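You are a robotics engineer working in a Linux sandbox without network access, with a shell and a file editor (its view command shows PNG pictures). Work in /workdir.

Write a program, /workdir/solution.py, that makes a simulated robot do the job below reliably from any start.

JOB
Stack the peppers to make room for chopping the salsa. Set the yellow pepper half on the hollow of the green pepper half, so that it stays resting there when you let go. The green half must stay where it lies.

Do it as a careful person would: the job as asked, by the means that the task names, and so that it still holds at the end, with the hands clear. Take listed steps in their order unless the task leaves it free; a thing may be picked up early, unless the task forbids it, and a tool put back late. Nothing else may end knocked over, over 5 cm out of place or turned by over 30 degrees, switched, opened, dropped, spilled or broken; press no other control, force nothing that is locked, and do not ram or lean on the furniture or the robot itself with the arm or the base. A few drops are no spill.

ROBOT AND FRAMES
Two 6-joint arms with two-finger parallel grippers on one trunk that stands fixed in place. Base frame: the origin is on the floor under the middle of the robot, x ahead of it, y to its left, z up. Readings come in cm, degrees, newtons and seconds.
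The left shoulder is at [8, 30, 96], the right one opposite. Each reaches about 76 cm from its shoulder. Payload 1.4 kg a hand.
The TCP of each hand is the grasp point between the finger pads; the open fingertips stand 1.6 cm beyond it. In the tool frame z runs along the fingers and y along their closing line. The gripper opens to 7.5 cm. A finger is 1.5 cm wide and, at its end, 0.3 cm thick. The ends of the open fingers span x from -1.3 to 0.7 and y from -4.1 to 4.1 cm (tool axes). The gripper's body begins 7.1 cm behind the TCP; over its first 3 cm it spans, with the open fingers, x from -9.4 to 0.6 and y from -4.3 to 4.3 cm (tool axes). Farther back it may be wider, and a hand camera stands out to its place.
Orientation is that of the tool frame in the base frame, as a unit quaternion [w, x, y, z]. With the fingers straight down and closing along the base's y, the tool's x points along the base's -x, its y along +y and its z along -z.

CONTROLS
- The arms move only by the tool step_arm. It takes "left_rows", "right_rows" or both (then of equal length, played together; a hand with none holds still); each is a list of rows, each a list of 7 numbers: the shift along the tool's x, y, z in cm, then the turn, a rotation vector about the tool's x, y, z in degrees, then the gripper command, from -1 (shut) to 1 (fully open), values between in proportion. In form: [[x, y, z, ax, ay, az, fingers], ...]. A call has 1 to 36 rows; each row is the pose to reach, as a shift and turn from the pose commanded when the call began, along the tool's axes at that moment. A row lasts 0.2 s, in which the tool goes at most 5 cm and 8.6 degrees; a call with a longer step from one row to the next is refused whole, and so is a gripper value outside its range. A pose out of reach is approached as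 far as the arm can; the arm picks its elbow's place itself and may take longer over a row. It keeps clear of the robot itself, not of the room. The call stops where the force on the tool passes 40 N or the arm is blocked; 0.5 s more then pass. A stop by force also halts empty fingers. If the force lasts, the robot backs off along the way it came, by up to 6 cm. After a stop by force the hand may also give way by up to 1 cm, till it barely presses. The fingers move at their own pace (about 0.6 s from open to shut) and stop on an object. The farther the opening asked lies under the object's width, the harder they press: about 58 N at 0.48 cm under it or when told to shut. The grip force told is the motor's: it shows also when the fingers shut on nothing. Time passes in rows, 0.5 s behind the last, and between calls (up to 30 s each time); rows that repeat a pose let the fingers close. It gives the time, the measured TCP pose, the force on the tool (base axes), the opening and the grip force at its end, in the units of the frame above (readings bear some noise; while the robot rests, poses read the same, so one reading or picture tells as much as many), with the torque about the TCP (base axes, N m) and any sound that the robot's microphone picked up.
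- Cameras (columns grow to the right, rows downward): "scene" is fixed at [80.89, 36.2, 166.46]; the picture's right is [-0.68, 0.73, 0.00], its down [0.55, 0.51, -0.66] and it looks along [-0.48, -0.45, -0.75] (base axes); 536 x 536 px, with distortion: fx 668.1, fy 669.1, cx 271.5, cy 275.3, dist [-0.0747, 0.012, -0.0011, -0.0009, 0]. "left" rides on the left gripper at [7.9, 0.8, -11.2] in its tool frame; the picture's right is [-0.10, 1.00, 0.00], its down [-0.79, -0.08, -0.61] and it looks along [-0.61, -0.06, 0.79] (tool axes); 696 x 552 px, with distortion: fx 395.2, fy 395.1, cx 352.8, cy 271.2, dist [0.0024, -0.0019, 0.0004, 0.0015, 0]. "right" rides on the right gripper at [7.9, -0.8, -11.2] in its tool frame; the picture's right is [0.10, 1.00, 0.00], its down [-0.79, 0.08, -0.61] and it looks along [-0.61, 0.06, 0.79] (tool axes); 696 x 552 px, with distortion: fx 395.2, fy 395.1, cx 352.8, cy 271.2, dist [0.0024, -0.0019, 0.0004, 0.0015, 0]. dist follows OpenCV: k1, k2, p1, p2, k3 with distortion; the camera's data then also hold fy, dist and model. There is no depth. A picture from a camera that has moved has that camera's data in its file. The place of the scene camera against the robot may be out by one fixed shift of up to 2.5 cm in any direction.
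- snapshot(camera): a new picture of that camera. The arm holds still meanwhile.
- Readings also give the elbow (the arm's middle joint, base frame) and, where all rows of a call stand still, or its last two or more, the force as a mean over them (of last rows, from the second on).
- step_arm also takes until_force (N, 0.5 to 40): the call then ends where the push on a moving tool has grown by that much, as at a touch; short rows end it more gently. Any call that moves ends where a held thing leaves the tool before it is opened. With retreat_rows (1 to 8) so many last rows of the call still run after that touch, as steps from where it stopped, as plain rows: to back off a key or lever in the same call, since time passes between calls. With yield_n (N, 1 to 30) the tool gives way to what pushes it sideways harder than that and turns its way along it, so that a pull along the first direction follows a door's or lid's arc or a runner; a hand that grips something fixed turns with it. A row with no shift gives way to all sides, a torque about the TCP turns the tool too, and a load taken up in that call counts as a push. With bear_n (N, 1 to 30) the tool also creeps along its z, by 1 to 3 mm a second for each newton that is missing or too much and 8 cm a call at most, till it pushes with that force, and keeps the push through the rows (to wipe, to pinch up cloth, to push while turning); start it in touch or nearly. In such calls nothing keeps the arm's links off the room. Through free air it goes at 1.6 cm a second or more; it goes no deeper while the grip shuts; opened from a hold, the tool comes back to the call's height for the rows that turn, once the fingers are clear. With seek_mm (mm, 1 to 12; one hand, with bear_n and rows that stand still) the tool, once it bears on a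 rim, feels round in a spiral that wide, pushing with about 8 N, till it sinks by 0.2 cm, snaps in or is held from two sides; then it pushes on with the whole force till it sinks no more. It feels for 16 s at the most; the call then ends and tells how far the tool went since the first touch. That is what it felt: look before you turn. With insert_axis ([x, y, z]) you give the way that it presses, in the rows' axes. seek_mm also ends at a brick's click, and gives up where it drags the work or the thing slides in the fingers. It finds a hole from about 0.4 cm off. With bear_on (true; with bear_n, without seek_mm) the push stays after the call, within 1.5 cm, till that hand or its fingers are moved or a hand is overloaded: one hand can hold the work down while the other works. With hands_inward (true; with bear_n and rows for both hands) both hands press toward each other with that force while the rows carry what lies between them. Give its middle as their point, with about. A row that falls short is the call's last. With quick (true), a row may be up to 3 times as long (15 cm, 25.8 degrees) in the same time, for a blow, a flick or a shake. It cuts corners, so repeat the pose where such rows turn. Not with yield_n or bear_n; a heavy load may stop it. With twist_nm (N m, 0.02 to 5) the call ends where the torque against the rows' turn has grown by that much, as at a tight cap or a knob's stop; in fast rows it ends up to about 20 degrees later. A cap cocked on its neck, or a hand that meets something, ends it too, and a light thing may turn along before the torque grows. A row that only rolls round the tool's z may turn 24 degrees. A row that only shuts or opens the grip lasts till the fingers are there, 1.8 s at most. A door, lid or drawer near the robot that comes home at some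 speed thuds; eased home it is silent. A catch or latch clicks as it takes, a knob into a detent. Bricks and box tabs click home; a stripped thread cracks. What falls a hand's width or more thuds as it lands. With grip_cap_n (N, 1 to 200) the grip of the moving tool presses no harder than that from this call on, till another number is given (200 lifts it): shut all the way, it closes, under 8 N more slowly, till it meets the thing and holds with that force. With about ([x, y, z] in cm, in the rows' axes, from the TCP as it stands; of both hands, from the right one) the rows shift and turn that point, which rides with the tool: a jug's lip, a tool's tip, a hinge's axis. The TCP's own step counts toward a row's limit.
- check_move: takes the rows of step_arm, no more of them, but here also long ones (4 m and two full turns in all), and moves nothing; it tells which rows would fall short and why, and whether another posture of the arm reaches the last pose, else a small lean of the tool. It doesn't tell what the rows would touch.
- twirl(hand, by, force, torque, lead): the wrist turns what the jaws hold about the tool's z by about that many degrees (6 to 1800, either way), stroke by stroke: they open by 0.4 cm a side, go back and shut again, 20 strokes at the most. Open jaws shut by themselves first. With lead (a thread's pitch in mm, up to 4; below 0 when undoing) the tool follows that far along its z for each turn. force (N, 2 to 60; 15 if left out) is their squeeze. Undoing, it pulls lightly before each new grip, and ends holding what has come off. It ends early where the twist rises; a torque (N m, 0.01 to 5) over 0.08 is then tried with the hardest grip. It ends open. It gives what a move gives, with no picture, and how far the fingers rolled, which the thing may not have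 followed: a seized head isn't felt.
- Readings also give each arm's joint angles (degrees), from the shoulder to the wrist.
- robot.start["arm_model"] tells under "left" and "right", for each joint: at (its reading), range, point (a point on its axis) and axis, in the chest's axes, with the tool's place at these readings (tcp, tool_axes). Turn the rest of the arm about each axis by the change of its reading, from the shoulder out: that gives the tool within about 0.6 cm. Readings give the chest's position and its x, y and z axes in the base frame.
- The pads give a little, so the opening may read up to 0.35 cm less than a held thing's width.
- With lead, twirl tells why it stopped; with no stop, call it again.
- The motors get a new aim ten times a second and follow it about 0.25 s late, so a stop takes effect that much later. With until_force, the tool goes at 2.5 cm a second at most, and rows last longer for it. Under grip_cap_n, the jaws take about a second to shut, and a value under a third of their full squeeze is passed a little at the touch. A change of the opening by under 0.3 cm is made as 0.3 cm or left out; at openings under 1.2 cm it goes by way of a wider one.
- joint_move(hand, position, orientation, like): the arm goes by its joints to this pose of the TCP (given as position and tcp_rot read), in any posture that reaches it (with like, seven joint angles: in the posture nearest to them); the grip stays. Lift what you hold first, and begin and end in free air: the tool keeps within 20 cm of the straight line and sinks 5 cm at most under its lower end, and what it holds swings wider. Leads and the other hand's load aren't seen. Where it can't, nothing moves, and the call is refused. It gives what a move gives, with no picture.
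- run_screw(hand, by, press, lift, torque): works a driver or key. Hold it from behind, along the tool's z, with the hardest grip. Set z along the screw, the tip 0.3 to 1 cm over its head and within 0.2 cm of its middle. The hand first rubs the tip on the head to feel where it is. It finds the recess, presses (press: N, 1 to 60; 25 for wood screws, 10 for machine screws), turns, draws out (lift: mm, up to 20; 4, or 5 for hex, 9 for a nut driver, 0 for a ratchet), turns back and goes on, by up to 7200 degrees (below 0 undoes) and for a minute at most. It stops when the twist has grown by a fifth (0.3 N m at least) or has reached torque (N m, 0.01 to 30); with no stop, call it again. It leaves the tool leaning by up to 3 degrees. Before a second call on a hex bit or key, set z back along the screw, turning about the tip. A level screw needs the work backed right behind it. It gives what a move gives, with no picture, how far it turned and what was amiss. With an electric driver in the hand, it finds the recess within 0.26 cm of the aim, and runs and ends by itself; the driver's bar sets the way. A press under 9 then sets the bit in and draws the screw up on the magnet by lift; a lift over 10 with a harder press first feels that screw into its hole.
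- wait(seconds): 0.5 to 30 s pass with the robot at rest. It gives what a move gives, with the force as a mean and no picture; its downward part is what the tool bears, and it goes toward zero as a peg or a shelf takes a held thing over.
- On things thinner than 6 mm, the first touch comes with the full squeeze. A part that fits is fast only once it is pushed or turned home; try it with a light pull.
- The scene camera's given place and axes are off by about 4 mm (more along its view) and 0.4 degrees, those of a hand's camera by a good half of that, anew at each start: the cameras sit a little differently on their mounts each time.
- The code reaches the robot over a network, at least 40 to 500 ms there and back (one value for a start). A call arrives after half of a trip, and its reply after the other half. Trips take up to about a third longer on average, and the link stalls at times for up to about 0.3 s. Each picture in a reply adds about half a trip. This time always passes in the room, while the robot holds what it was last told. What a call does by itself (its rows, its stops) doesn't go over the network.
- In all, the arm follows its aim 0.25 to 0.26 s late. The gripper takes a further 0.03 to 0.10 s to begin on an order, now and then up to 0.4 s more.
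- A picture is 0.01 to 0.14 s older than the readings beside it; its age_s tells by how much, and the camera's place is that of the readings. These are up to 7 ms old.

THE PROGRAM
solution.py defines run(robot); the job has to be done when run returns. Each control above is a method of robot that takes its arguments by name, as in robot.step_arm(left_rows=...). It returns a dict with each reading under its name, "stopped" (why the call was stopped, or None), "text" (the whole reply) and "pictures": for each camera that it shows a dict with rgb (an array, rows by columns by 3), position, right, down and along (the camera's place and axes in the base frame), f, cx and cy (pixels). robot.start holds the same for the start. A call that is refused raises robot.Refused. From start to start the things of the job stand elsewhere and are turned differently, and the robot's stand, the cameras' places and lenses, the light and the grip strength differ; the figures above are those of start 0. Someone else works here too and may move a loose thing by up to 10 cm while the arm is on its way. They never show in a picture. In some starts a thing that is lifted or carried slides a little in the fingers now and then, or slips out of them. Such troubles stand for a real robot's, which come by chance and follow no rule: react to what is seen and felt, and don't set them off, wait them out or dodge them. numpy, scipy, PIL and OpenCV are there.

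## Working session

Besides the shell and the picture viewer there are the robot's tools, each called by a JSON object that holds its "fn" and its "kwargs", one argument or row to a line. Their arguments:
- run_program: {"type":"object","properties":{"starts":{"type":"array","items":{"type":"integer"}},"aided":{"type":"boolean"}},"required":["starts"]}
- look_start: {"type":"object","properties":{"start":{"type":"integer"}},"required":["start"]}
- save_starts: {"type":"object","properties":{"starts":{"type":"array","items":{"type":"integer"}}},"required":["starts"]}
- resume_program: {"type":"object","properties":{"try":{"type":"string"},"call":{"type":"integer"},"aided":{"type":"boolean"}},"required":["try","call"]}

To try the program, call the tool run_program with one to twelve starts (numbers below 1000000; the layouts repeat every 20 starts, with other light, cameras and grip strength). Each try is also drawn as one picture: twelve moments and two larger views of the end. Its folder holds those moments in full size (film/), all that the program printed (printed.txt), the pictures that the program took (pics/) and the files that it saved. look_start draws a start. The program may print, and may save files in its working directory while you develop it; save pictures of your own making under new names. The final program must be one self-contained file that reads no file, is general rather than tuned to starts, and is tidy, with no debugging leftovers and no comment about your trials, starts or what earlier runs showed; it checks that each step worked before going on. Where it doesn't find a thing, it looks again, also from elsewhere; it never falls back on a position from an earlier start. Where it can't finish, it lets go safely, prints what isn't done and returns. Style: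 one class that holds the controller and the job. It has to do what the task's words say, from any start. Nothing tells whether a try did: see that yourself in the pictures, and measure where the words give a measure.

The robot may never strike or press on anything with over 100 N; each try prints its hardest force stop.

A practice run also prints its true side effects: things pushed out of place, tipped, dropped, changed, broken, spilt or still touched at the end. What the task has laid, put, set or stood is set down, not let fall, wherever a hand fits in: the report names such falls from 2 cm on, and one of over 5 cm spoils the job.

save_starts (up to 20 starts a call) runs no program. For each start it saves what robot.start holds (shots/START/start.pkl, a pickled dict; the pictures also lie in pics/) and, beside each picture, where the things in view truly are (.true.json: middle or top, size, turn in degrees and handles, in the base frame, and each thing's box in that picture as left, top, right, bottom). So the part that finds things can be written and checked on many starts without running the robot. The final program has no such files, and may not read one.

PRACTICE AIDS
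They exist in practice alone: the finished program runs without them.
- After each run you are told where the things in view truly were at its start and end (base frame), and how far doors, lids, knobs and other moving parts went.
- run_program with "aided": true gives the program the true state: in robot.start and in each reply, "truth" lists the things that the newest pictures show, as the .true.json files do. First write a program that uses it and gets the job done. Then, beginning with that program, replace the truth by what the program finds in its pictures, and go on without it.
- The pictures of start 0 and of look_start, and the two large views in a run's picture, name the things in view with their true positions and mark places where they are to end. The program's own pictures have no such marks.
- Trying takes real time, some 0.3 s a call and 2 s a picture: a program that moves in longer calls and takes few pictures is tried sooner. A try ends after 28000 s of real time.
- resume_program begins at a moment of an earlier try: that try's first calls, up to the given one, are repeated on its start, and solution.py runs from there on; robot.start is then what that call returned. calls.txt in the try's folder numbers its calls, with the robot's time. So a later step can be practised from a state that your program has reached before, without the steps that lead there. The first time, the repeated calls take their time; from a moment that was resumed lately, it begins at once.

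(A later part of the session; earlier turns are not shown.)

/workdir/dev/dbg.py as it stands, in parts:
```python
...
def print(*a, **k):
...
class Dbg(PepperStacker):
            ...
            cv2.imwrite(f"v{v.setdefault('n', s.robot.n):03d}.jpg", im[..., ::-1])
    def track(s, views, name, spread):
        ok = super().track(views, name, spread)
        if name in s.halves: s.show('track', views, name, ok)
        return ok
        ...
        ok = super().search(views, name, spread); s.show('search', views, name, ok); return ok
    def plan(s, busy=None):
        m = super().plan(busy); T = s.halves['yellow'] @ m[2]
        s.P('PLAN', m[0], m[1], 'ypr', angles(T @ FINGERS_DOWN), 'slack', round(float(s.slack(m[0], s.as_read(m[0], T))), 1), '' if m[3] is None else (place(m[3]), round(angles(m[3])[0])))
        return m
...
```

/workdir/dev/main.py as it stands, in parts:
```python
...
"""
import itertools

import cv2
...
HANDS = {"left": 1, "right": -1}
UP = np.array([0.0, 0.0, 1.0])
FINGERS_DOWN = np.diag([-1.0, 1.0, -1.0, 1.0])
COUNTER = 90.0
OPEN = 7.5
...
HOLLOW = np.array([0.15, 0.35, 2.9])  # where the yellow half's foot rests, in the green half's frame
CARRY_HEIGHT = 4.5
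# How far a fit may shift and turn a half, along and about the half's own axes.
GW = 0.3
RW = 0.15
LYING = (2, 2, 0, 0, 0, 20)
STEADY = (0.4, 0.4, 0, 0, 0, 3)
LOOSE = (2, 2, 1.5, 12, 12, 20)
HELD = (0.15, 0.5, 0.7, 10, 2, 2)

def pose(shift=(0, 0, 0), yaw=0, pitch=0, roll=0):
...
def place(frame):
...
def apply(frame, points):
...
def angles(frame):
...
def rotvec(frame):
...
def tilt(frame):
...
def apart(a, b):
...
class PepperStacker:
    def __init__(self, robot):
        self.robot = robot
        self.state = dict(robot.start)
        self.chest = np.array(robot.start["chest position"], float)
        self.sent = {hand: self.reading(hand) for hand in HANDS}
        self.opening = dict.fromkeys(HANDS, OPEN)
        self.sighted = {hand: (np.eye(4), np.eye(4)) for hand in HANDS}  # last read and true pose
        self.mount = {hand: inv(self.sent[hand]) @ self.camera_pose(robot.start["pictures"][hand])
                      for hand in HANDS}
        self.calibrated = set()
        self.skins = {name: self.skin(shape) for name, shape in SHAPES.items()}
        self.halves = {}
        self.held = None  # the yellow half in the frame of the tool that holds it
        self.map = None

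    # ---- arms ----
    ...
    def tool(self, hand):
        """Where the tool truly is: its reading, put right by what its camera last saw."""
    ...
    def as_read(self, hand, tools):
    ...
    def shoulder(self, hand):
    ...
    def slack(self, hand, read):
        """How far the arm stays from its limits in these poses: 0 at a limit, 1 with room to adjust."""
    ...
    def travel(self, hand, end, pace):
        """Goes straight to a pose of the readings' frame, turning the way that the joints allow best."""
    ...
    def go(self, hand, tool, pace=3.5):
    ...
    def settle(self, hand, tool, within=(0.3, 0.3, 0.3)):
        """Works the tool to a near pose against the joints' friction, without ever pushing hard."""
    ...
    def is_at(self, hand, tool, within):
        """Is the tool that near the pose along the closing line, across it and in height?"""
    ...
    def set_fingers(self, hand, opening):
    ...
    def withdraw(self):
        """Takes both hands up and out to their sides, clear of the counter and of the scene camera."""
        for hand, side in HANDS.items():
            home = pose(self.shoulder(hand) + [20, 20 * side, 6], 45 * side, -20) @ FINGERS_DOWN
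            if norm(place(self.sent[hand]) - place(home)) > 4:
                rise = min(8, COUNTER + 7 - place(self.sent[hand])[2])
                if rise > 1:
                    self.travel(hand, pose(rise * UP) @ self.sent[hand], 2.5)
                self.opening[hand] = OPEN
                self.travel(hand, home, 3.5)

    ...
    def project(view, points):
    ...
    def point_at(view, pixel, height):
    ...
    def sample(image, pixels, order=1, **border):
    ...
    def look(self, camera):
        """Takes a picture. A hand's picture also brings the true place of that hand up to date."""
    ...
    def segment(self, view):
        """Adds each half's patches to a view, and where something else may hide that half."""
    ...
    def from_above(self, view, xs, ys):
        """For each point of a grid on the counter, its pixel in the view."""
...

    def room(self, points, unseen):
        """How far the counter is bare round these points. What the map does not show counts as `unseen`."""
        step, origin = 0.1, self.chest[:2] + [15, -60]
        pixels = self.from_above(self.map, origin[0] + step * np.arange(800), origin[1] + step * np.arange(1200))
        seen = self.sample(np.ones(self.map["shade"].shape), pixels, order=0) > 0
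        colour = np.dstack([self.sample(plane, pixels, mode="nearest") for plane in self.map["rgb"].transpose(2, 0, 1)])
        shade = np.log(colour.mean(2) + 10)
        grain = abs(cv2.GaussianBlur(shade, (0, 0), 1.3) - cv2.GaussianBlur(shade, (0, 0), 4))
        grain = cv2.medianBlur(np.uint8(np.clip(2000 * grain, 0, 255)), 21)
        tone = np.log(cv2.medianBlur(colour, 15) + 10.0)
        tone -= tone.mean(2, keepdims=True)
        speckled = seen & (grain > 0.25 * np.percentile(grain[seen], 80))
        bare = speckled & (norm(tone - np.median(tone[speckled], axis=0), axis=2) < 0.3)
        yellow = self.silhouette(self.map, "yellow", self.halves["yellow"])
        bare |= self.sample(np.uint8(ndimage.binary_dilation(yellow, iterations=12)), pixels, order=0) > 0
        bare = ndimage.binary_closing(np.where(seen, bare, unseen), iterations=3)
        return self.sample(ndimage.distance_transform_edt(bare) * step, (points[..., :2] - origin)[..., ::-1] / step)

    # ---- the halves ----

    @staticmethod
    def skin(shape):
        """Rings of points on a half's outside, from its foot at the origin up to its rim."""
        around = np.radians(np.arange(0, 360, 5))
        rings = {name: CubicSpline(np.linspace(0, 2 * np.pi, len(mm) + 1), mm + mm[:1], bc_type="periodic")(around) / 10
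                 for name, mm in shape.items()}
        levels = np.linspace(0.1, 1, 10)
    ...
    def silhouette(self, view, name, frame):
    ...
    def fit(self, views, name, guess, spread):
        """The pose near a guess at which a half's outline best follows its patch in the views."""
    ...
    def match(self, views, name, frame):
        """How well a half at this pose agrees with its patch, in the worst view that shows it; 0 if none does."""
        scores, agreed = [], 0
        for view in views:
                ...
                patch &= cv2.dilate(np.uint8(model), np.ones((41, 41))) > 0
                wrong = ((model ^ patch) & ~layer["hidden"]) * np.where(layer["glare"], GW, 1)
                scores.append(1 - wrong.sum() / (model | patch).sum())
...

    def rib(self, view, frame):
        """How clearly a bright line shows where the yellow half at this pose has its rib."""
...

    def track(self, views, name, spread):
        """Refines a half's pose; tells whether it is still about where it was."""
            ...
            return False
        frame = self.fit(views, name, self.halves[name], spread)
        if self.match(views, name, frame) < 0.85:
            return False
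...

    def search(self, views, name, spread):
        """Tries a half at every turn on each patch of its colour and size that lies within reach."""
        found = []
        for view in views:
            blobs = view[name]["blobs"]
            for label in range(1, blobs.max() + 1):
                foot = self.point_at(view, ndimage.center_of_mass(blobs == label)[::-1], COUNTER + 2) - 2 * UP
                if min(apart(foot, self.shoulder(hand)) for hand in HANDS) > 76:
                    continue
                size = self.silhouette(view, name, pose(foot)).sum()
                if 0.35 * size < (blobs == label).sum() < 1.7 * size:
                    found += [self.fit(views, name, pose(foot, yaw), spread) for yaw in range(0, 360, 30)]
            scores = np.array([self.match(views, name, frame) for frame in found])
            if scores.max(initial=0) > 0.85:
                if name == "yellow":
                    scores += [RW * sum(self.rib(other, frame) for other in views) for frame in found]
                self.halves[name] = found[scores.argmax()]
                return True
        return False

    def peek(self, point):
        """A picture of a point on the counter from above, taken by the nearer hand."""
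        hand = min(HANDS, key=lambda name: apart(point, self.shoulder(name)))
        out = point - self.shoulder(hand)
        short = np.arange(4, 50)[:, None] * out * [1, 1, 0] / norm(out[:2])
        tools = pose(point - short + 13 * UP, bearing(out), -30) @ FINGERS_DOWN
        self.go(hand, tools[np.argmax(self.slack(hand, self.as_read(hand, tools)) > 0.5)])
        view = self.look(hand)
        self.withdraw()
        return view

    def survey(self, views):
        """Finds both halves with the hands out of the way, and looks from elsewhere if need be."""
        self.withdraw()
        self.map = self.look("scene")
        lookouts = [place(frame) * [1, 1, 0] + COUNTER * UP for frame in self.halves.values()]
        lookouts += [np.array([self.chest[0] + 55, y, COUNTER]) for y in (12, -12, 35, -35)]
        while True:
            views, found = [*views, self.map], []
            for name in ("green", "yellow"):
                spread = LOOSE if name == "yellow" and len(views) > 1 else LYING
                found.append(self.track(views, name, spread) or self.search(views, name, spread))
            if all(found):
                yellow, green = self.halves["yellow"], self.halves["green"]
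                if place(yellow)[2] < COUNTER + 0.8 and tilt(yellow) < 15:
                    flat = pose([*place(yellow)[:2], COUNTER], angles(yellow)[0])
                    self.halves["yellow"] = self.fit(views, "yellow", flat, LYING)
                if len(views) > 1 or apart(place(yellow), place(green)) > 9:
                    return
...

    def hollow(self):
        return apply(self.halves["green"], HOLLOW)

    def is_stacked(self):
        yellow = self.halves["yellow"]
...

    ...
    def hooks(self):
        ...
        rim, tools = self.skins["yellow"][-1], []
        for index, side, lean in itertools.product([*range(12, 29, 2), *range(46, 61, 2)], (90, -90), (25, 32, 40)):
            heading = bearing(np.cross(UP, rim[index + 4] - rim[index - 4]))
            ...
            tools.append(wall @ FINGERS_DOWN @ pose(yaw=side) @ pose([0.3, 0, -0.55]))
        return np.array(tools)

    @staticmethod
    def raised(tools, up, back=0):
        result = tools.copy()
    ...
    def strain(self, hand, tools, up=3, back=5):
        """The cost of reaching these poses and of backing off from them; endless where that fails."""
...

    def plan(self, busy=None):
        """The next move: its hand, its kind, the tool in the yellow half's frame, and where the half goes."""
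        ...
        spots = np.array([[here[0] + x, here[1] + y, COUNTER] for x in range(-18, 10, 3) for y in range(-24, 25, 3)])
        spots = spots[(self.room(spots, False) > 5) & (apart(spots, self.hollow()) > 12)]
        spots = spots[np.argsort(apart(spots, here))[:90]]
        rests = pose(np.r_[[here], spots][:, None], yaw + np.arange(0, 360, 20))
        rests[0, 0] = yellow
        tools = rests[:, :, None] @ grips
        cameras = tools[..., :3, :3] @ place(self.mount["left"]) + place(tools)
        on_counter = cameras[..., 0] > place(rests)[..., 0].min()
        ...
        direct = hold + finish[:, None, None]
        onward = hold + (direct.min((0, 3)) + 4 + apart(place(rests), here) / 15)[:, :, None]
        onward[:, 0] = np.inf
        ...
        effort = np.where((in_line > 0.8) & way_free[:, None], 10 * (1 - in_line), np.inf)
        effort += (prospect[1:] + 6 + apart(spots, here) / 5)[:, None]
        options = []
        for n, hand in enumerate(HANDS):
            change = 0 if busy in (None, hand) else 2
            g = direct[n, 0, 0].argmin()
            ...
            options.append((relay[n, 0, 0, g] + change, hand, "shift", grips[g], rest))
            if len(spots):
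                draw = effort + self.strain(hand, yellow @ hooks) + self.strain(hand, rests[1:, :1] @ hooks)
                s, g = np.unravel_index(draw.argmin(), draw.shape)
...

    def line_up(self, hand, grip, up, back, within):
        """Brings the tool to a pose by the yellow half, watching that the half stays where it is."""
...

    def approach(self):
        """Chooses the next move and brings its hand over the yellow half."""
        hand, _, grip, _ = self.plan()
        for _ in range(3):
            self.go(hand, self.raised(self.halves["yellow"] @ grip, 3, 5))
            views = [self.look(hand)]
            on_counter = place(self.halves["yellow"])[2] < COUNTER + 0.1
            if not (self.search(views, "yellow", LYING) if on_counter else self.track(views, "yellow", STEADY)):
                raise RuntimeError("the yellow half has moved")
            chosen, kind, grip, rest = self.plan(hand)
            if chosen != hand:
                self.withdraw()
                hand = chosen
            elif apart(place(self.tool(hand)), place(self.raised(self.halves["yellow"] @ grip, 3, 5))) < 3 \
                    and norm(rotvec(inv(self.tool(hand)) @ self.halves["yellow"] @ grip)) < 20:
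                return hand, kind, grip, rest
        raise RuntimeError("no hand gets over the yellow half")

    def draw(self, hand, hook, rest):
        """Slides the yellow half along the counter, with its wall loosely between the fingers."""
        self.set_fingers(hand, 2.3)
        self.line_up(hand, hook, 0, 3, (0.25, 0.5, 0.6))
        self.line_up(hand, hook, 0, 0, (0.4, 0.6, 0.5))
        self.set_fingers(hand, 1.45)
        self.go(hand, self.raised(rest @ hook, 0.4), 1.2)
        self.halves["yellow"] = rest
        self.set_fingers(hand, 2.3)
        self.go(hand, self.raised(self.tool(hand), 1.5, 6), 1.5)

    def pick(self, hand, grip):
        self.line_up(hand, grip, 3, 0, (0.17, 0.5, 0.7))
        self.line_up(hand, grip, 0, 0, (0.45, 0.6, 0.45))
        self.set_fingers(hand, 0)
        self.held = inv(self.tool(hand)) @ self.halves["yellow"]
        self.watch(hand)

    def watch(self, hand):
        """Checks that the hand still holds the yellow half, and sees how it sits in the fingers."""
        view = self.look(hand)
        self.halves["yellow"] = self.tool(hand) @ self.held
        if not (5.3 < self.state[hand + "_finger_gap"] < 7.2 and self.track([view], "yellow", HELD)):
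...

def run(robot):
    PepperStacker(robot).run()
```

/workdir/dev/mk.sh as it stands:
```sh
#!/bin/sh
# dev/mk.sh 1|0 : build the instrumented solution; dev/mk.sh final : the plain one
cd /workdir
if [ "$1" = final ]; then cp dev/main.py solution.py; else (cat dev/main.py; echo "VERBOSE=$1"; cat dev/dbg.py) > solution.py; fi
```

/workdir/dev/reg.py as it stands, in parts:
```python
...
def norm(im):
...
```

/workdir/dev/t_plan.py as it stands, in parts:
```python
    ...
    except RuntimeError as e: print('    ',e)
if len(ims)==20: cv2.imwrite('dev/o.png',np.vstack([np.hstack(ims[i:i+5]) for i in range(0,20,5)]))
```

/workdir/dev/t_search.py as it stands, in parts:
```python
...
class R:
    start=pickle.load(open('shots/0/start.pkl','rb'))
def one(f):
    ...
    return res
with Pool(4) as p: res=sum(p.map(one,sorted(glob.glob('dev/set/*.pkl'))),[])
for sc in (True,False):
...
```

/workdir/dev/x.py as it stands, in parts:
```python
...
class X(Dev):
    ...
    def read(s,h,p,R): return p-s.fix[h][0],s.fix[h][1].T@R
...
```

```bash
cd /workdir && cp dev/main.py dev/main_v1.py && python3 - <<'EOF'
s=open('/workdir/dev/main.py').read()
def sub(a,b,new):
    global s
    i=s.index(a); j=s.index(b,i) if b else len(s); s=s[:i]+new+s[j:]
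s=s.replace("GW = 0.3\nRW = 0.15\n","").replace('np.where(layer["glare"], GW, 1)','np.where(layer["glare"], 0.3, 1)')
s=s.replace("HELD = (0.15, 0.5, 0.7, 10, 2, 2)","HELD = (0.2, 0, 0.7, 10, 2, 2)")
s=s.replace("CARRY_HEIGHT = 4.5\n","CARRY_HEIGHT = 4.5\nMOVES = 9\n")
s=s.replace('''        self.held = None  # the yellow half in the frame of the tool that holds it
''','''        self.hand = None  # the hand that is at the halves
        self.held = None  # the yellow half in the frame of that hand's tool
        self.source = None  # where the held half was picked up
''')
sub("    def search(self","    def peek(self",'''    def search(self, views, name, spread):
        """Tries a half at every turn on each patch of its colour and size that lies within reach."""
        def merit(frame):
            ribs = sum(self.rib(view, frame) for view in views) if name == "yellow" else 0
            return self.match(views, name, frame) + 0.15 * ribs

        for view in views:
            blobs, found = view[name]["blobs"], []
            for label in range(1, blobs.max() + 1):
                foot = self.point_at(view, ndimage.center_of_mass(blobs == label)[::-1], COUNTER + 2) - 2 * UP
                if min(apart(foot, self.shoulder(hand)) for hand in HANDS) > 76:
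                    continue
                if 0.35 < (blobs == label).sum() / (self.silhouette(view, name, pose(foot)).sum() + 1) < 1.7:
                    found += [self.fit(views, name, pose(foot, yaw), spread) for yaw in range(0, 360, 30)]
            found = [frame for frame in found if self.match(views, name, frame) > 0.82]
            if found:
                self.halves[name] = max(found, key=merit)
                return True
        return False

    def locate(self, views, name):
        """Finds a half anew. It takes two views to tell whether the yellow one is off the counter."""
        if name == "green" or len(views) == 1:
            return self.track(views, name, LYING) or self.search(views, name, LYING)
        if not (self.track(views, name, LOOSE) or self.search(views, name, LOOSE)):
            return False
        frame = self.halves[name]
        if place(frame)[2] < COUNTER + 0.8 and tilt(frame) < 15:
            self.halves[name] = self.fit(views, name, pose([*place(frame)[:2], COUNTER], angles(frame)[0]), LYING)
        return True

''')
sub("    def survey(self","    def hollow(self",'''    def survey(self, views):
        """Finds both halves with the hands out of the way, and looks from elsewhere if need be."""
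        self.withdraw()
        self.map = self.look("scene")
        missing = [name for name in ("green", "yellow") if not self.locate([*views, self.map], name)]
        if not (missing or views) and apart(*map(place, self.halves.values())) < 9:
            missing = ["yellow"]
        lookouts = [place(self.halves[name]) for name in ("green", "yellow") if name in self.halves]
        lookouts += [self.chest + [52, y, 0] for y in (12, -12, 35, -35)]
        while missing:
            if not lookouts:
                raise RuntimeError(f"the {missing[0]} half is not to be seen")
            view = self.peek(np.append(lookouts.pop(0)[:2], COUNTER))
            missing = [name for name in missing
                       if not (self.locate([view, self.map], name) or self.locate([view], name))]

''')
s=s.replace('''            if len(spots):
                draw =''','''            if len(spots) and self.is_lying():
                draw =''')
s=s.replace('''    def is_stacked(self):''','''    def is_lying(self):
        return place(self.halves["yellow"])[2] < COUNTER + 0.1 and tilt(self.halves["yellow"]) < 1

    def is_stacked(self):''')
s=s.replace("(25, 32, 40)):","(25, 32, 40, 47)):")
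s=s.replace('''        return np.array(tools)

    @staticmethod
    def raised''','''        return np.array(tools)

    @staticmethod
    def raised''')
s=s.replace('''        effort += (prospect[1:] + 6 + apart(spots, here) / 5)[:, None]
''','''        effort += (prospect[1:] + 6 + apart(spots, here) / 5)[:, None] + 2 * (norm(headings, axis=1) > 0.7)
''')
s=s.replace("self.room(spots, False) > 5)","self.room(spots, False) > 5.5)")
sub("    def approach(self","def run(robot)",'''    def approach(self):
        """Chooses the next move and brings its hand over the yellow half."""
        self.hand, _, grip, _ = self.plan()
        for _ in range(4):
            self.go(self.hand, self.raised(self.halves["yellow"] @ grip, 3, 5))
            views = [self.look(self.hand)]
            if not (self.search(views, "yellow", LYING) if self.is_lying() else self.track(views, "yellow", STEADY)):
                raise RuntimeError("the yellow half has moved")
            hand, kind, grip, rest = self.plan()
            change = inv(self.tool(hand)) @ self.raised(self.halves["yellow"] @ grip, 3, 5)
            if hand != self.hand:
                self.withdraw()
                self.hand = hand
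            elif norm(place(change)) < 3 and norm(rotvec(change)) < 20:
                return kind, grip, rest
        raise RuntimeError("no hand gets over the yellow half")

    def draw(self, hook, rest):
        """Slides the yellow half along the counter, with its wall loosely between the fingers."""
        self.set_fingers(self.hand, 2.3)
        self.line_up(hook, 0, 3, (0.25, 0.5, 0.6))
        self.line_up(hook, 0, 0, (0.4, 0.6, 0.5))
        self.set_fingers(self.hand, 1.45)
        self.go(self.hand, self.raised(rest @ hook, 0.4), 1.2)
        self.halves["yellow"] = rest

    def pick(self, grip):
        """Takes the yellow half by its ends and lifts it."""
        self.line_up(grip, 3, 0, (0.17, 0.5, 0.7))
        self.line_up(grip, 0, 0, (0.45, 0.6, 0.45))
        self.set_fingers(self.hand, 0)
        self.source = np.append(place(self.halves["yellow"])[:2], COUNTER) if self.is_lying() else self.source
        self.held = inv(self.tool(self.hand)) @ self.halves["yellow"]
        self.watch()
        self.level(CARRY_HEIGHT)

    def is_holding(self):
        return self.held is not None and 5.3 < self.state[self.hand + "_finger_gap"] < 7.3

    def watch(self):
        """Checks that the hand still holds the yellow half, and sees how it sits in the fingers."""
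        view = self.look(self.hand)
        self.halves["yellow"] = self.tool(self.hand) @ self.held
        if not (self.is_holding() and self.track([view], "yellow", HELD, 0.7)):
            raise RuntimeError("the yellow half is not in the fingers")
        self.held = inv(self.tool(self.hand)) @ self.halves["yellow"]
        return view

    def foot(self):
        """The point under the held half's middle on which it would stand."""
        return apply(self.tool(self.hand) @ self.held, 2 * UP) - 2 * UP

    def holding_at(self, foot, yaw=0):
        """The tool, turned by yaw from how it stands, that brings the held half's foot to a point."""
        return pose(foot, yaw) @ pose(-self.foot()) @ self.tool(self.hand)

    def level(self, height):
        """Brings the held half to a height over the counter, also if it slides on the way."""
        for _ in range(3):
            self.settle(self.hand, self.holding_at(np.append(self.foot()[:2], COUNTER + height)), (1, 1, 0.35))
            view = self.watch()
            if self.foot()[2] > COUNTER + height - 0.6:
                return view
        raise RuntimeError("the yellow half does not come up")

    def find_green(self, view):
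        """Looks for the green half past the held one, and then with the scene camera."""
        if not (self.track([view], "green", LYING) or self.locate([self.look("scene")], "green")
                or self.search([view], "green", LYING)):
            raise RuntimeError("the green half is not to be seen")

    def carry(self):
        """Takes the held half to just short of the green one, turned so that the arm can go on and set it there."""
        yaws = np.arange(-180, 180, 10)
        costs = self.strain(self.hand, self.holding_at(self.hollow(), yaws), 2, 3) + abs(yaws) / 200
        if not np.isfinite(costs.min()):
            raise RuntimeError("the green half is out of this hand's reach")
        yaw, back = yaws[costs.argmin()], (self.foot() - self.hollow()) * [1, 1, 0]
        if norm(back) > 10 or abs(yaw) > 10:
            stops = self.hollow() + back * np.minimum(1, np.arange(8, -1, -1) / norm(back))[:, None]
            stops[:, 2] = COUNTER + CARRY_HEIGHT
            tools = self.holding_at(stops, yaw)
            self.go(self.hand, tools[np.argmax(self.slack(self.hand, self.as_read(self.hand, tools)) > 0.4)], 1.8)

    def stack(self):
        """Brings the held half over the green one's rim and lowers it onto the hollow."""
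        for _ in range(7):
            if apart(self.foot(), self.hollow()) > 2:
                self.carry()
                self.level(CARRY_HEIGHT + 0.8)
                self.go(self.hand, self.holding_at(self.hollow() + 2.4 * UP), 1.5)
            else:
                self.settle(self.hand, self.holding_at(self.hollow() + 1.2 * UP), (0.25, 0.25, 0.5))
            self.find_green(self.watch())
            if apart(self.foot(), self.hollow()) < 0.5:
                return self.lower(self.hollow())
        raise RuntimeError("the yellow half does not line up with the green one")

    def shift(self, foot, yaw=0):
        """Sets the held half down on the counter."""
        self.go(self.hand, self.holding_at(foot + CARRY_HEIGHT * UP, yaw), 1.8)
        self.watch()
        self.lower(foot)

    def lower(self, foot):
        self.settle(self.hand, self.holding_at(foot + 0.1 * UP), (0.4, 0.4, 0.25))
        self.halves["yellow"] = self.tool(self.hand) @ self.held

    def let_go(self):
        """Frees the yellow half from the fingers, and backs the hand off."""
        hand, self.hand, self.held = self.hand, None, None
        if self.opening[hand] in (0, OPEN):
            self.set_fingers(hand, OPEN)
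            self.travel(hand, self.raised(self.sent[hand], 2.5, 0.5), 1.2)
            self.travel(hand, self.raised(self.sent[hand], 1.5, 4.5), 2)
        else:
            self.set_fingers(hand, 2.3)
            self.travel(hand, self.raised(self.sent[hand], 1.5, 6), 1.5)
        return self.look(hand)

    def move(self):
        """Makes the next move, and returns the hand's view of its outcome."""
        kind, grip, rest = self.approach()
        if kind == "draw":
            self.draw(grip, rest)
        elif kind == "shift":
            self.pick(grip)
            self.shift(place(rest), angles(rest)[0] - angles(self.halves["yellow"])[0])
        else:
            self.pick(grip)
            self.stack()
        return self.let_go()

    def recover(self):
        """Sets down what is still held where it came from, and gets the hand free."""
        with contextlib.suppress(RuntimeError, self.robot.Refused):
            if self.is_holding():
                self.shift(self.source)
        with contextlib.suppress(RuntimeError, self.robot.Refused):
            if self.hand:
                self.let_go()

    def run(self):
        views = []
        for count in range(MOVES + 1):
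            try:
                self.survey(views)
                if self.is_stacked():
                    print("The yellow half rests on the hollow of the green half.")
                    return
                if count < MOVES:
                    views = [self.move()]
            except (RuntimeError, self.robot.Refused) as problem:
                print(f"A step failed: {problem}.")
                views = []
                self.recover()
        print("Not done: the yellow half is not seen to rest on the green half.")


''')
sub("    def line_up(self","    def approach(self",'''    def line_up(self, grip, up, back, within):
        """Brings the tool to a pose by the yellow half, watching that the half stays where it is."""
        for _ in range(4):
            self.settle(self.hand, self.raised(self.halves["yellow"] @ grip, up, back), 0.7 * np.array(within))
            if not self.track([self.look(self.hand)], "yellow", STEADY, 0.8):
                raise RuntimeError("the yellow half has moved")
            if self.is_at(self.hand, self.raised(self.halves["yellow"] @ grip, up, back), within):
                return
        raise RuntimeError("the fingers do not line up with the yellow half")

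''')
s=s.replace("def track(self, views, name, spread):","def track(self, views, name, spread, least=0.85):").replace("if self.match(views, name, frame) < 0.85:","if self.match(views, name, frame) < least:")
s=s.replace("def plan(self, busy=None):","def plan(self):").replace("change = 0 if busy in (None, hand) else 2","change = 0 if self.hand in (None, hand) else 2")
s=s.replace("import itertools\n","import contextlib\nimport itertools\n")
open('/workdir/dev/main.py','w').write(s)
s=open('/workdir/dev/dbg.py').read()
s=s.replace("def track(s, views, name, spread):\n        ok = super().track(views, name, spread)","def track(s, views, name, *a):\n        ok = super().track(views, name, *a)")
s=s.replace("def plan(s, busy=None):\n        m = super().plan(busy)","def plan(s):\n        m = super().plan()")
open('/workdir/dev/dbg.py','w').write(s)
EOF
cat > dev/t_room.py <<'EOF'
import pickle,glob
exec(open('dev/main.py').read())
np.set_printoptions(precision=1,suppress=True)
class R: start=pickle.load(open('shots/0/start.pkl','rb'))
ims=[]
for f in sorted(glob.glob('dev/set/*.pkl'))[:20]:
    J=PepperStacker(R()); v=pickle.load(open(f,'rb'))[0]; v['shade']=np.log(v['rgb'].mean(2,dtype=np.float32)+10); J.map=J.segment(v)
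    ok=[J.search([J.map],n,LYING) for n in ('green','yellow')]
    G=np.stack(np.broadcast_arrays(np.arange(20,90,.25)[:,None],np.arange(-45,45,.25),90),-1); r=J.room(G,False); px=J.project(J.map,G).astype(np.float32)
    im=cv2.remap(J.map['rgb'],px[...,0],px[...,1],1); im[r==0]=im[r==0]*.5+[0,0,100]; im[r>5.5]=im[r>5.5]*.7+[0,70,0]; im=im[::-1,::-1,::-1].copy(); cv2.putText(im,f[12:-4],(2,14),0,.5,(0,255,255),1); ims.append(im)
    m=J.plan(); T=J.halves['yellow']@m[2]
    print(f[12:-4],m[0],m[1],angles(T@FINGERS_DOWN),J.slack(m[0],T).round(1),'' if m[3] is None else (place(m[3]),angles(m[3])[0].round()))
while len(ims)%5: ims.append(ims[0]*0)
cv2.imwrite('dev/o.png',np.vstack([np.hstack(ims[i:i+5]) for i in range(0,len(ims),5)]))
EOF
python3 dev/t_room.py; dev/mk.sh 1
```

```text
start1 left stack [-75.6 -40.   -0. ] 3.2 
start4 left stack [-18.6 -30.   -0. ] 4.6 
start8 left stack [-82.3 -35.    0. ] 5.5 
start0 left shift [-85.4 -35.    0. ] 3.0 (array([40.9,  6.6, 90. ]), np.float64(-55.0))
start10 right stack [ 15.7 -40.    0. ] 1.5 
start12 left draw [-114.3    0.    32. ] 3.5 (array([48.8, 11. , 90. ]), np.float64(101.0))
start14 left shift [-61.3 -30.    0. ] 2.9 (array([42.1,  1.8, 90. ]), np.float64(-71.0))
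start16 left shift [-14.6 -25.   -0. ] 3.8 (array([44. ,  5.6, 90. ]), np.float64(115.0))
start17 left stack [-24.8 -40.   -0. ] 4.4 
start18 right draw [126.4   0.  -40. ] 1.6 (array([54.2, -0.6, 90. ]), np.float64(-53.0))
start19 left stack [-27.1 -40.   -0. ] 5.1 
start2 left stack [-29.5 -40.    0. ] 3.6 
start3 left draw [-95.8   0.   40. ] 2.1 (array([50.6,  4.3, 90. ]), np.float64(-57.0))
start6 left stack [ -1.6 -45.    0. ] 3.7 
start7 left stack [-109.4  -39.5   10.4] 1.9 
```

View /workdir/dev/o.png

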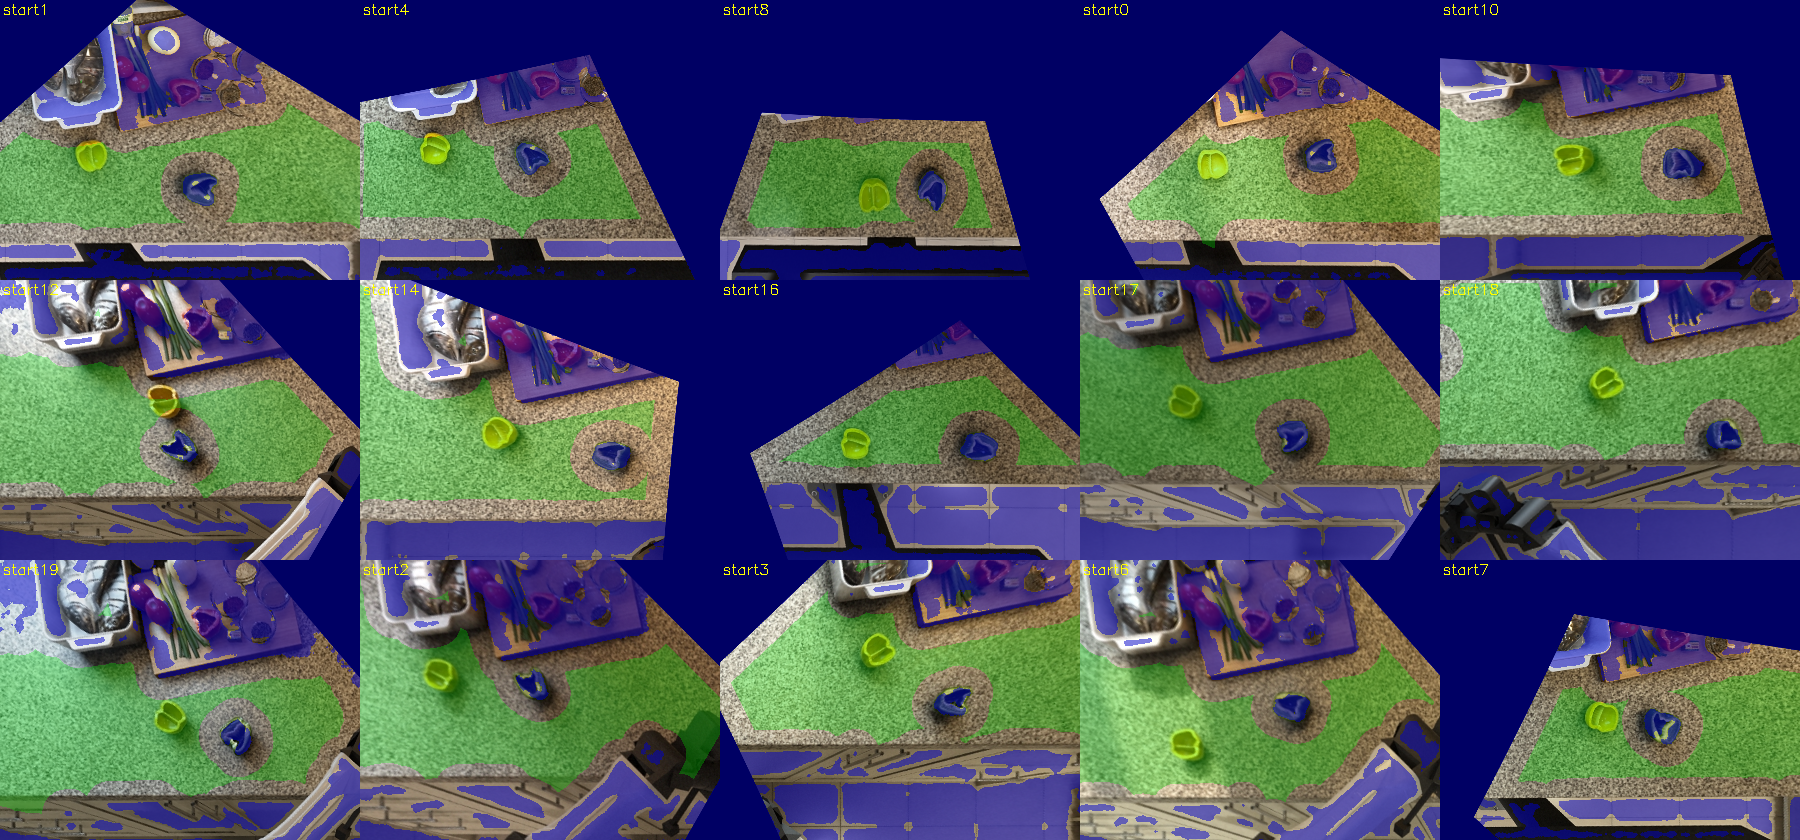

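```bash
cd /workdir && python3 - <<'EOF'
s=open('/workdir/dev/main.py').read()
i=s.index("        shade = np.log(colour.mean(2) + 10)\n"); j=s.index("        yellow = self.silhouette(self.map")
s=s[:i]+'''        shade = np.log(colour.mean(2, dtype=np.float32) + 40)
        grain = cv2.cornerMinEigenVal(cv2.GaussianBlur(shade, (0, 0), 1.5) - cv2.GaussianBlur(shade, (0, 0), 5), 11)
        grain = ndimage.median_filter(np.sqrt(abs(grain)), 9)
        tone = np.log(cv2.medianBlur(colour, 15) + 10.0)
        tone -= tone.mean(2, keepdims=True)
        speckled = seen & (grain > 0.3 * np.percentile(grain[seen], 80))
        bare = speckled & (norm(tone - np.median(tone[speckled], axis=0), axis=2) < 0.3)
'''+s[j:]
open('/workdir/dev/main.py','w').write(s)
EOF
time python3 dev/t_room.py; dev/mk.sh 1
```

```text
start1 left stack [-75.6 -40.   -0. ] 3.2 
start4 left stack [-18.6 -30.   -0. ] 4.6 
start8 left stack [-82.3 -35.    0. ] 5.5 
start0 left shift [-85.4 -35.    0. ] 3.0 (array([40.9,  6.6, 90. ]), np.float64(-55.0))
start10 right stack [ 15.7 -40.    0. ] 1.5 
start12 left draw [-114.3    0.    32. ] 3.5 (array([48.8, 11. , 90. ]), np.float64(101.0))
start14 left shift [-61.3 -30.    0. ] 2.9 (array([42.1,  1.8, 90. ]), np.float64(-71.0))
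start16 left shift [-14.6 -25.   -0. ] 3.8 (array([47. ,  8.6, 90. ]), np.float64(115.0))
start17 left stack [-24.8 -40.   -0. ] 4.4 
start18 right draw [126.4   0.  -40. ] 1.6 (array([54.2, -0.6, 90. ]), np.float64(-53.0))
start19 left stack [-27.1 -40.   -0. ] 5.1 
start2 left stack [-29.5 -40.    0. ] 3.6 
start3 left draw [-95.8   0.   40. ] 2.1 (array([50.6,  4.3, 90. ]), np.float64(-57.0))
start6 left stack [ -1.6 -45.    0. ] 3.7 
start7 left stack [-109.4  -39.5   10.4] 1.9 
real	1m32.367s
user	1m31.061s
sys	0m1.411s
```

View /workdir/dev/o.png

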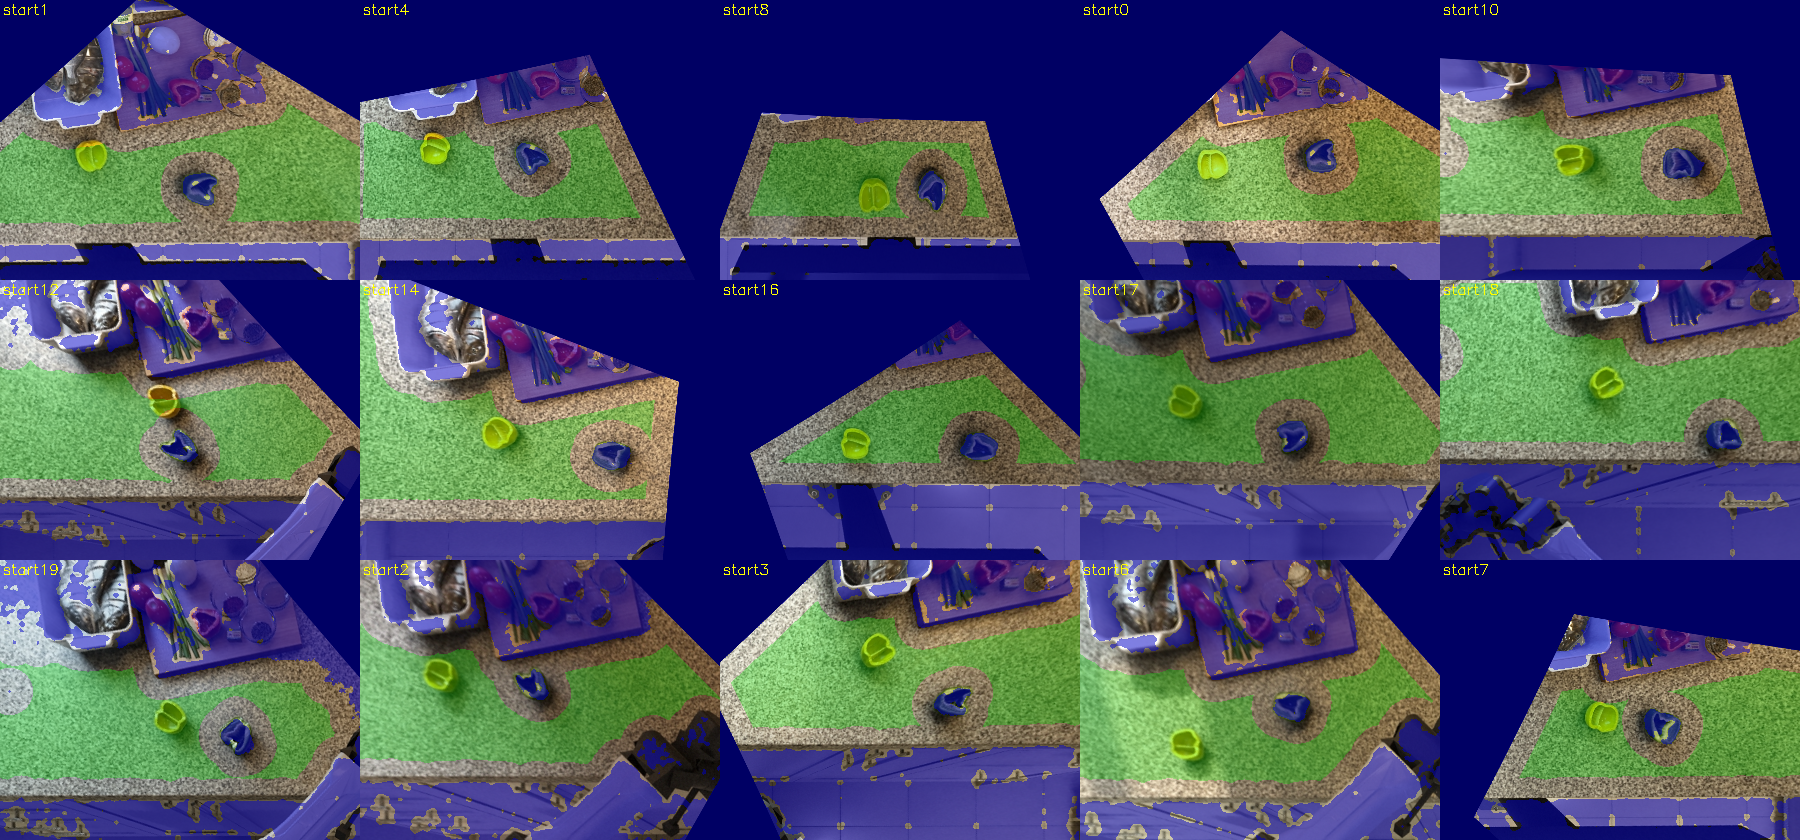

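```bash
cd /workdir && python3 - <<'EOF'
s=open('/workdir/dev/main.py').read()
i=s.index("    def room(self"); j=s.index("    # ---- the halves ----")
s=s[:i]+'''    def find_bare_counter(self):
        """Marks on a grid what the map shows, and where that is bare counter or the yellow half."""
        pixels = self.from_above(self.map, *(self.grid_origin[n] + GRID * np.arange(count)
                                             for n, count in enumerate((800, 1200))))
        self.seen = self.sample(np.ones(self.map["shade"].shape), pixels, order=0) > 0
        colour = np.dstack([self.sample(plane, pixels, mode="nearest") for plane in self.map["rgb"].transpose(2, 0, 1)])
        shade = np.log(colour.mean(2, dtype=np.float32) + 40)
        grain = cv2.cornerMinEigenVal(cv2.GaussianBlur(shade, (0, 0), 1.5) - cv2.GaussianBlur(shade, (0, 0), 5), 11)
        speckled = self.seen & (grain > 0.09 * np.percentile(grain[self.seen], 80))
        speckled = cv2.medianBlur(np.uint8(speckled), 9) > 0
        tone = np.log(cv2.medianBlur(colour, 15) + 10.0)
        tone -= tone.mean(2, keepdims=True)
        yellow = ndimage.binary_dilation(self.silhouette(self.map, "yellow", self.halves["yellow"]), iterations=10)
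        self.bare = speckled & (norm(tone - np.median(tone[speckled], axis=0), axis=2) < 0.3)
        self.bare |= self.sample(np.uint8(yellow), pixels, order=0) > 0

    def room(self, points, unseen):
        """How far the counter is bare round these points. What the map does not show counts as `unseen`."""
        bare = ndimage.binary_closing(np.where(self.seen, self.bare, unseen), iterations=3)
        distance = GRID * cv2.distanceTransform(np.uint8(bare), cv2.DIST_L2, 5)
        return self.sample(distance, (points[..., :2] - self.grid_origin)[..., ::-1] / GRID)

'''+s[j:]
s=s.replace("        self.map = None\n","        self.map = self.seen = self.bare = None\n        self.grid_origin = self.chest[:2] + [15, -60]\n")
s=s.replace("MOVES = 9\n","MOVES = 9\nGRID = 0.1\n")
s=s.replace('''        self.hand, _, grip, _ = self.plan()
''','''        self.find_bare_counter()
        self.hand, _, grip, _ = self.plan()
''')
s=s.replace("home = pose(self.shoulder(hand) + [20, 20 * side, 6], 45 * side, -20)","home = pose(self.shoulder(hand) + [14, 24 * side, 6], 60 * side, -20)")
s=s.replace('''        rests[0, 0] = yellow
''','''        rests[0, 0] = yellow
        cramped = np.maximum(0, 8 - self.room(place(rests[:, 0]), False)) / 2
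''')
s=s.replace("onward = hold + (direct.min((0, 3)) + 4 + apart(place(rests), here) / 15)[:, :, None]","onward = hold + (direct.min((0, 3)) + 4 + cramped[:, None] + apart(place(rests), here) / 15)[:, :, None]")
s=s.replace("effort += (prospect[1:] + 6 + apart(spots, here) / 5)[:, None] + 2 * (norm(headings, axis=1) > 0.7)","effort += ((prospect + cramped)[1:] + 6 + apart(spots, here) / 5)[:, None] + 2 * (norm(headings, axis=1) > 0.7)")
open('/workdir/dev/main.py','w').write(s)
s=open('/workdir/dev/t_room.py').read()
s=s.replace("    G=np.stack","    J.find_bare_counter(); G=np.stack")
open('/workdir/dev/t_room.py','w').write(s)
EOF
time python3 dev/t_room.py; dev/mk.sh 1
```

```text
start1 left stack [-75.6 -40.   -0. ] 3.2 
start4 left stack [-18.6 -30.   -0. ] 4.6 
start8 left stack [-82.3 -35.    0. ] 5.5 
start0 left shift [-85.4 -35.    0. ] 3.0 (array([40.9,  6.6, 90. ]), np.float64(-55.0))
start10 right stack [ 15.7 -40.    0. ] 1.5 
start12 right draw [-27.7   0.   40. ] 1.5 (array([ 51.8, -13. ,  90. ]), np.float64(101.0))
start14 left shift [-61.3 -30.    0. ] 2.9 (array([42.1,  1.8, 90. ]), np.float64(-71.0))
start16 left shift [-14.6 -25.   -0. ] 3.8 (array([47. ,  8.6, 90. ]), np.float64(115.0))
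start17 left stack [-24.8 -40.   -0. ] 4.4 
start18 right draw [126.4   0.  -40. ] 1.6 (array([54.2, -0.6, 90. ]), np.float64(-53.0))
start19 left stack [-27.1 -40.   -0. ] 5.1 
start2 left stack [-29.5 -40.    0. ] 3.6 
start3 left draw [-95.8   0.   40. ] 2.1 (array([50.6,  4.3, 90. ]), np.float64(-57.0))
start6 left stack [ -1.6 -45.    0. ] 3.7 
start7 left stack [-109.4  -39.5   10.4] 1.9 
real	0m24.880s
user	0m24.243s
sys	0m0.802s
```

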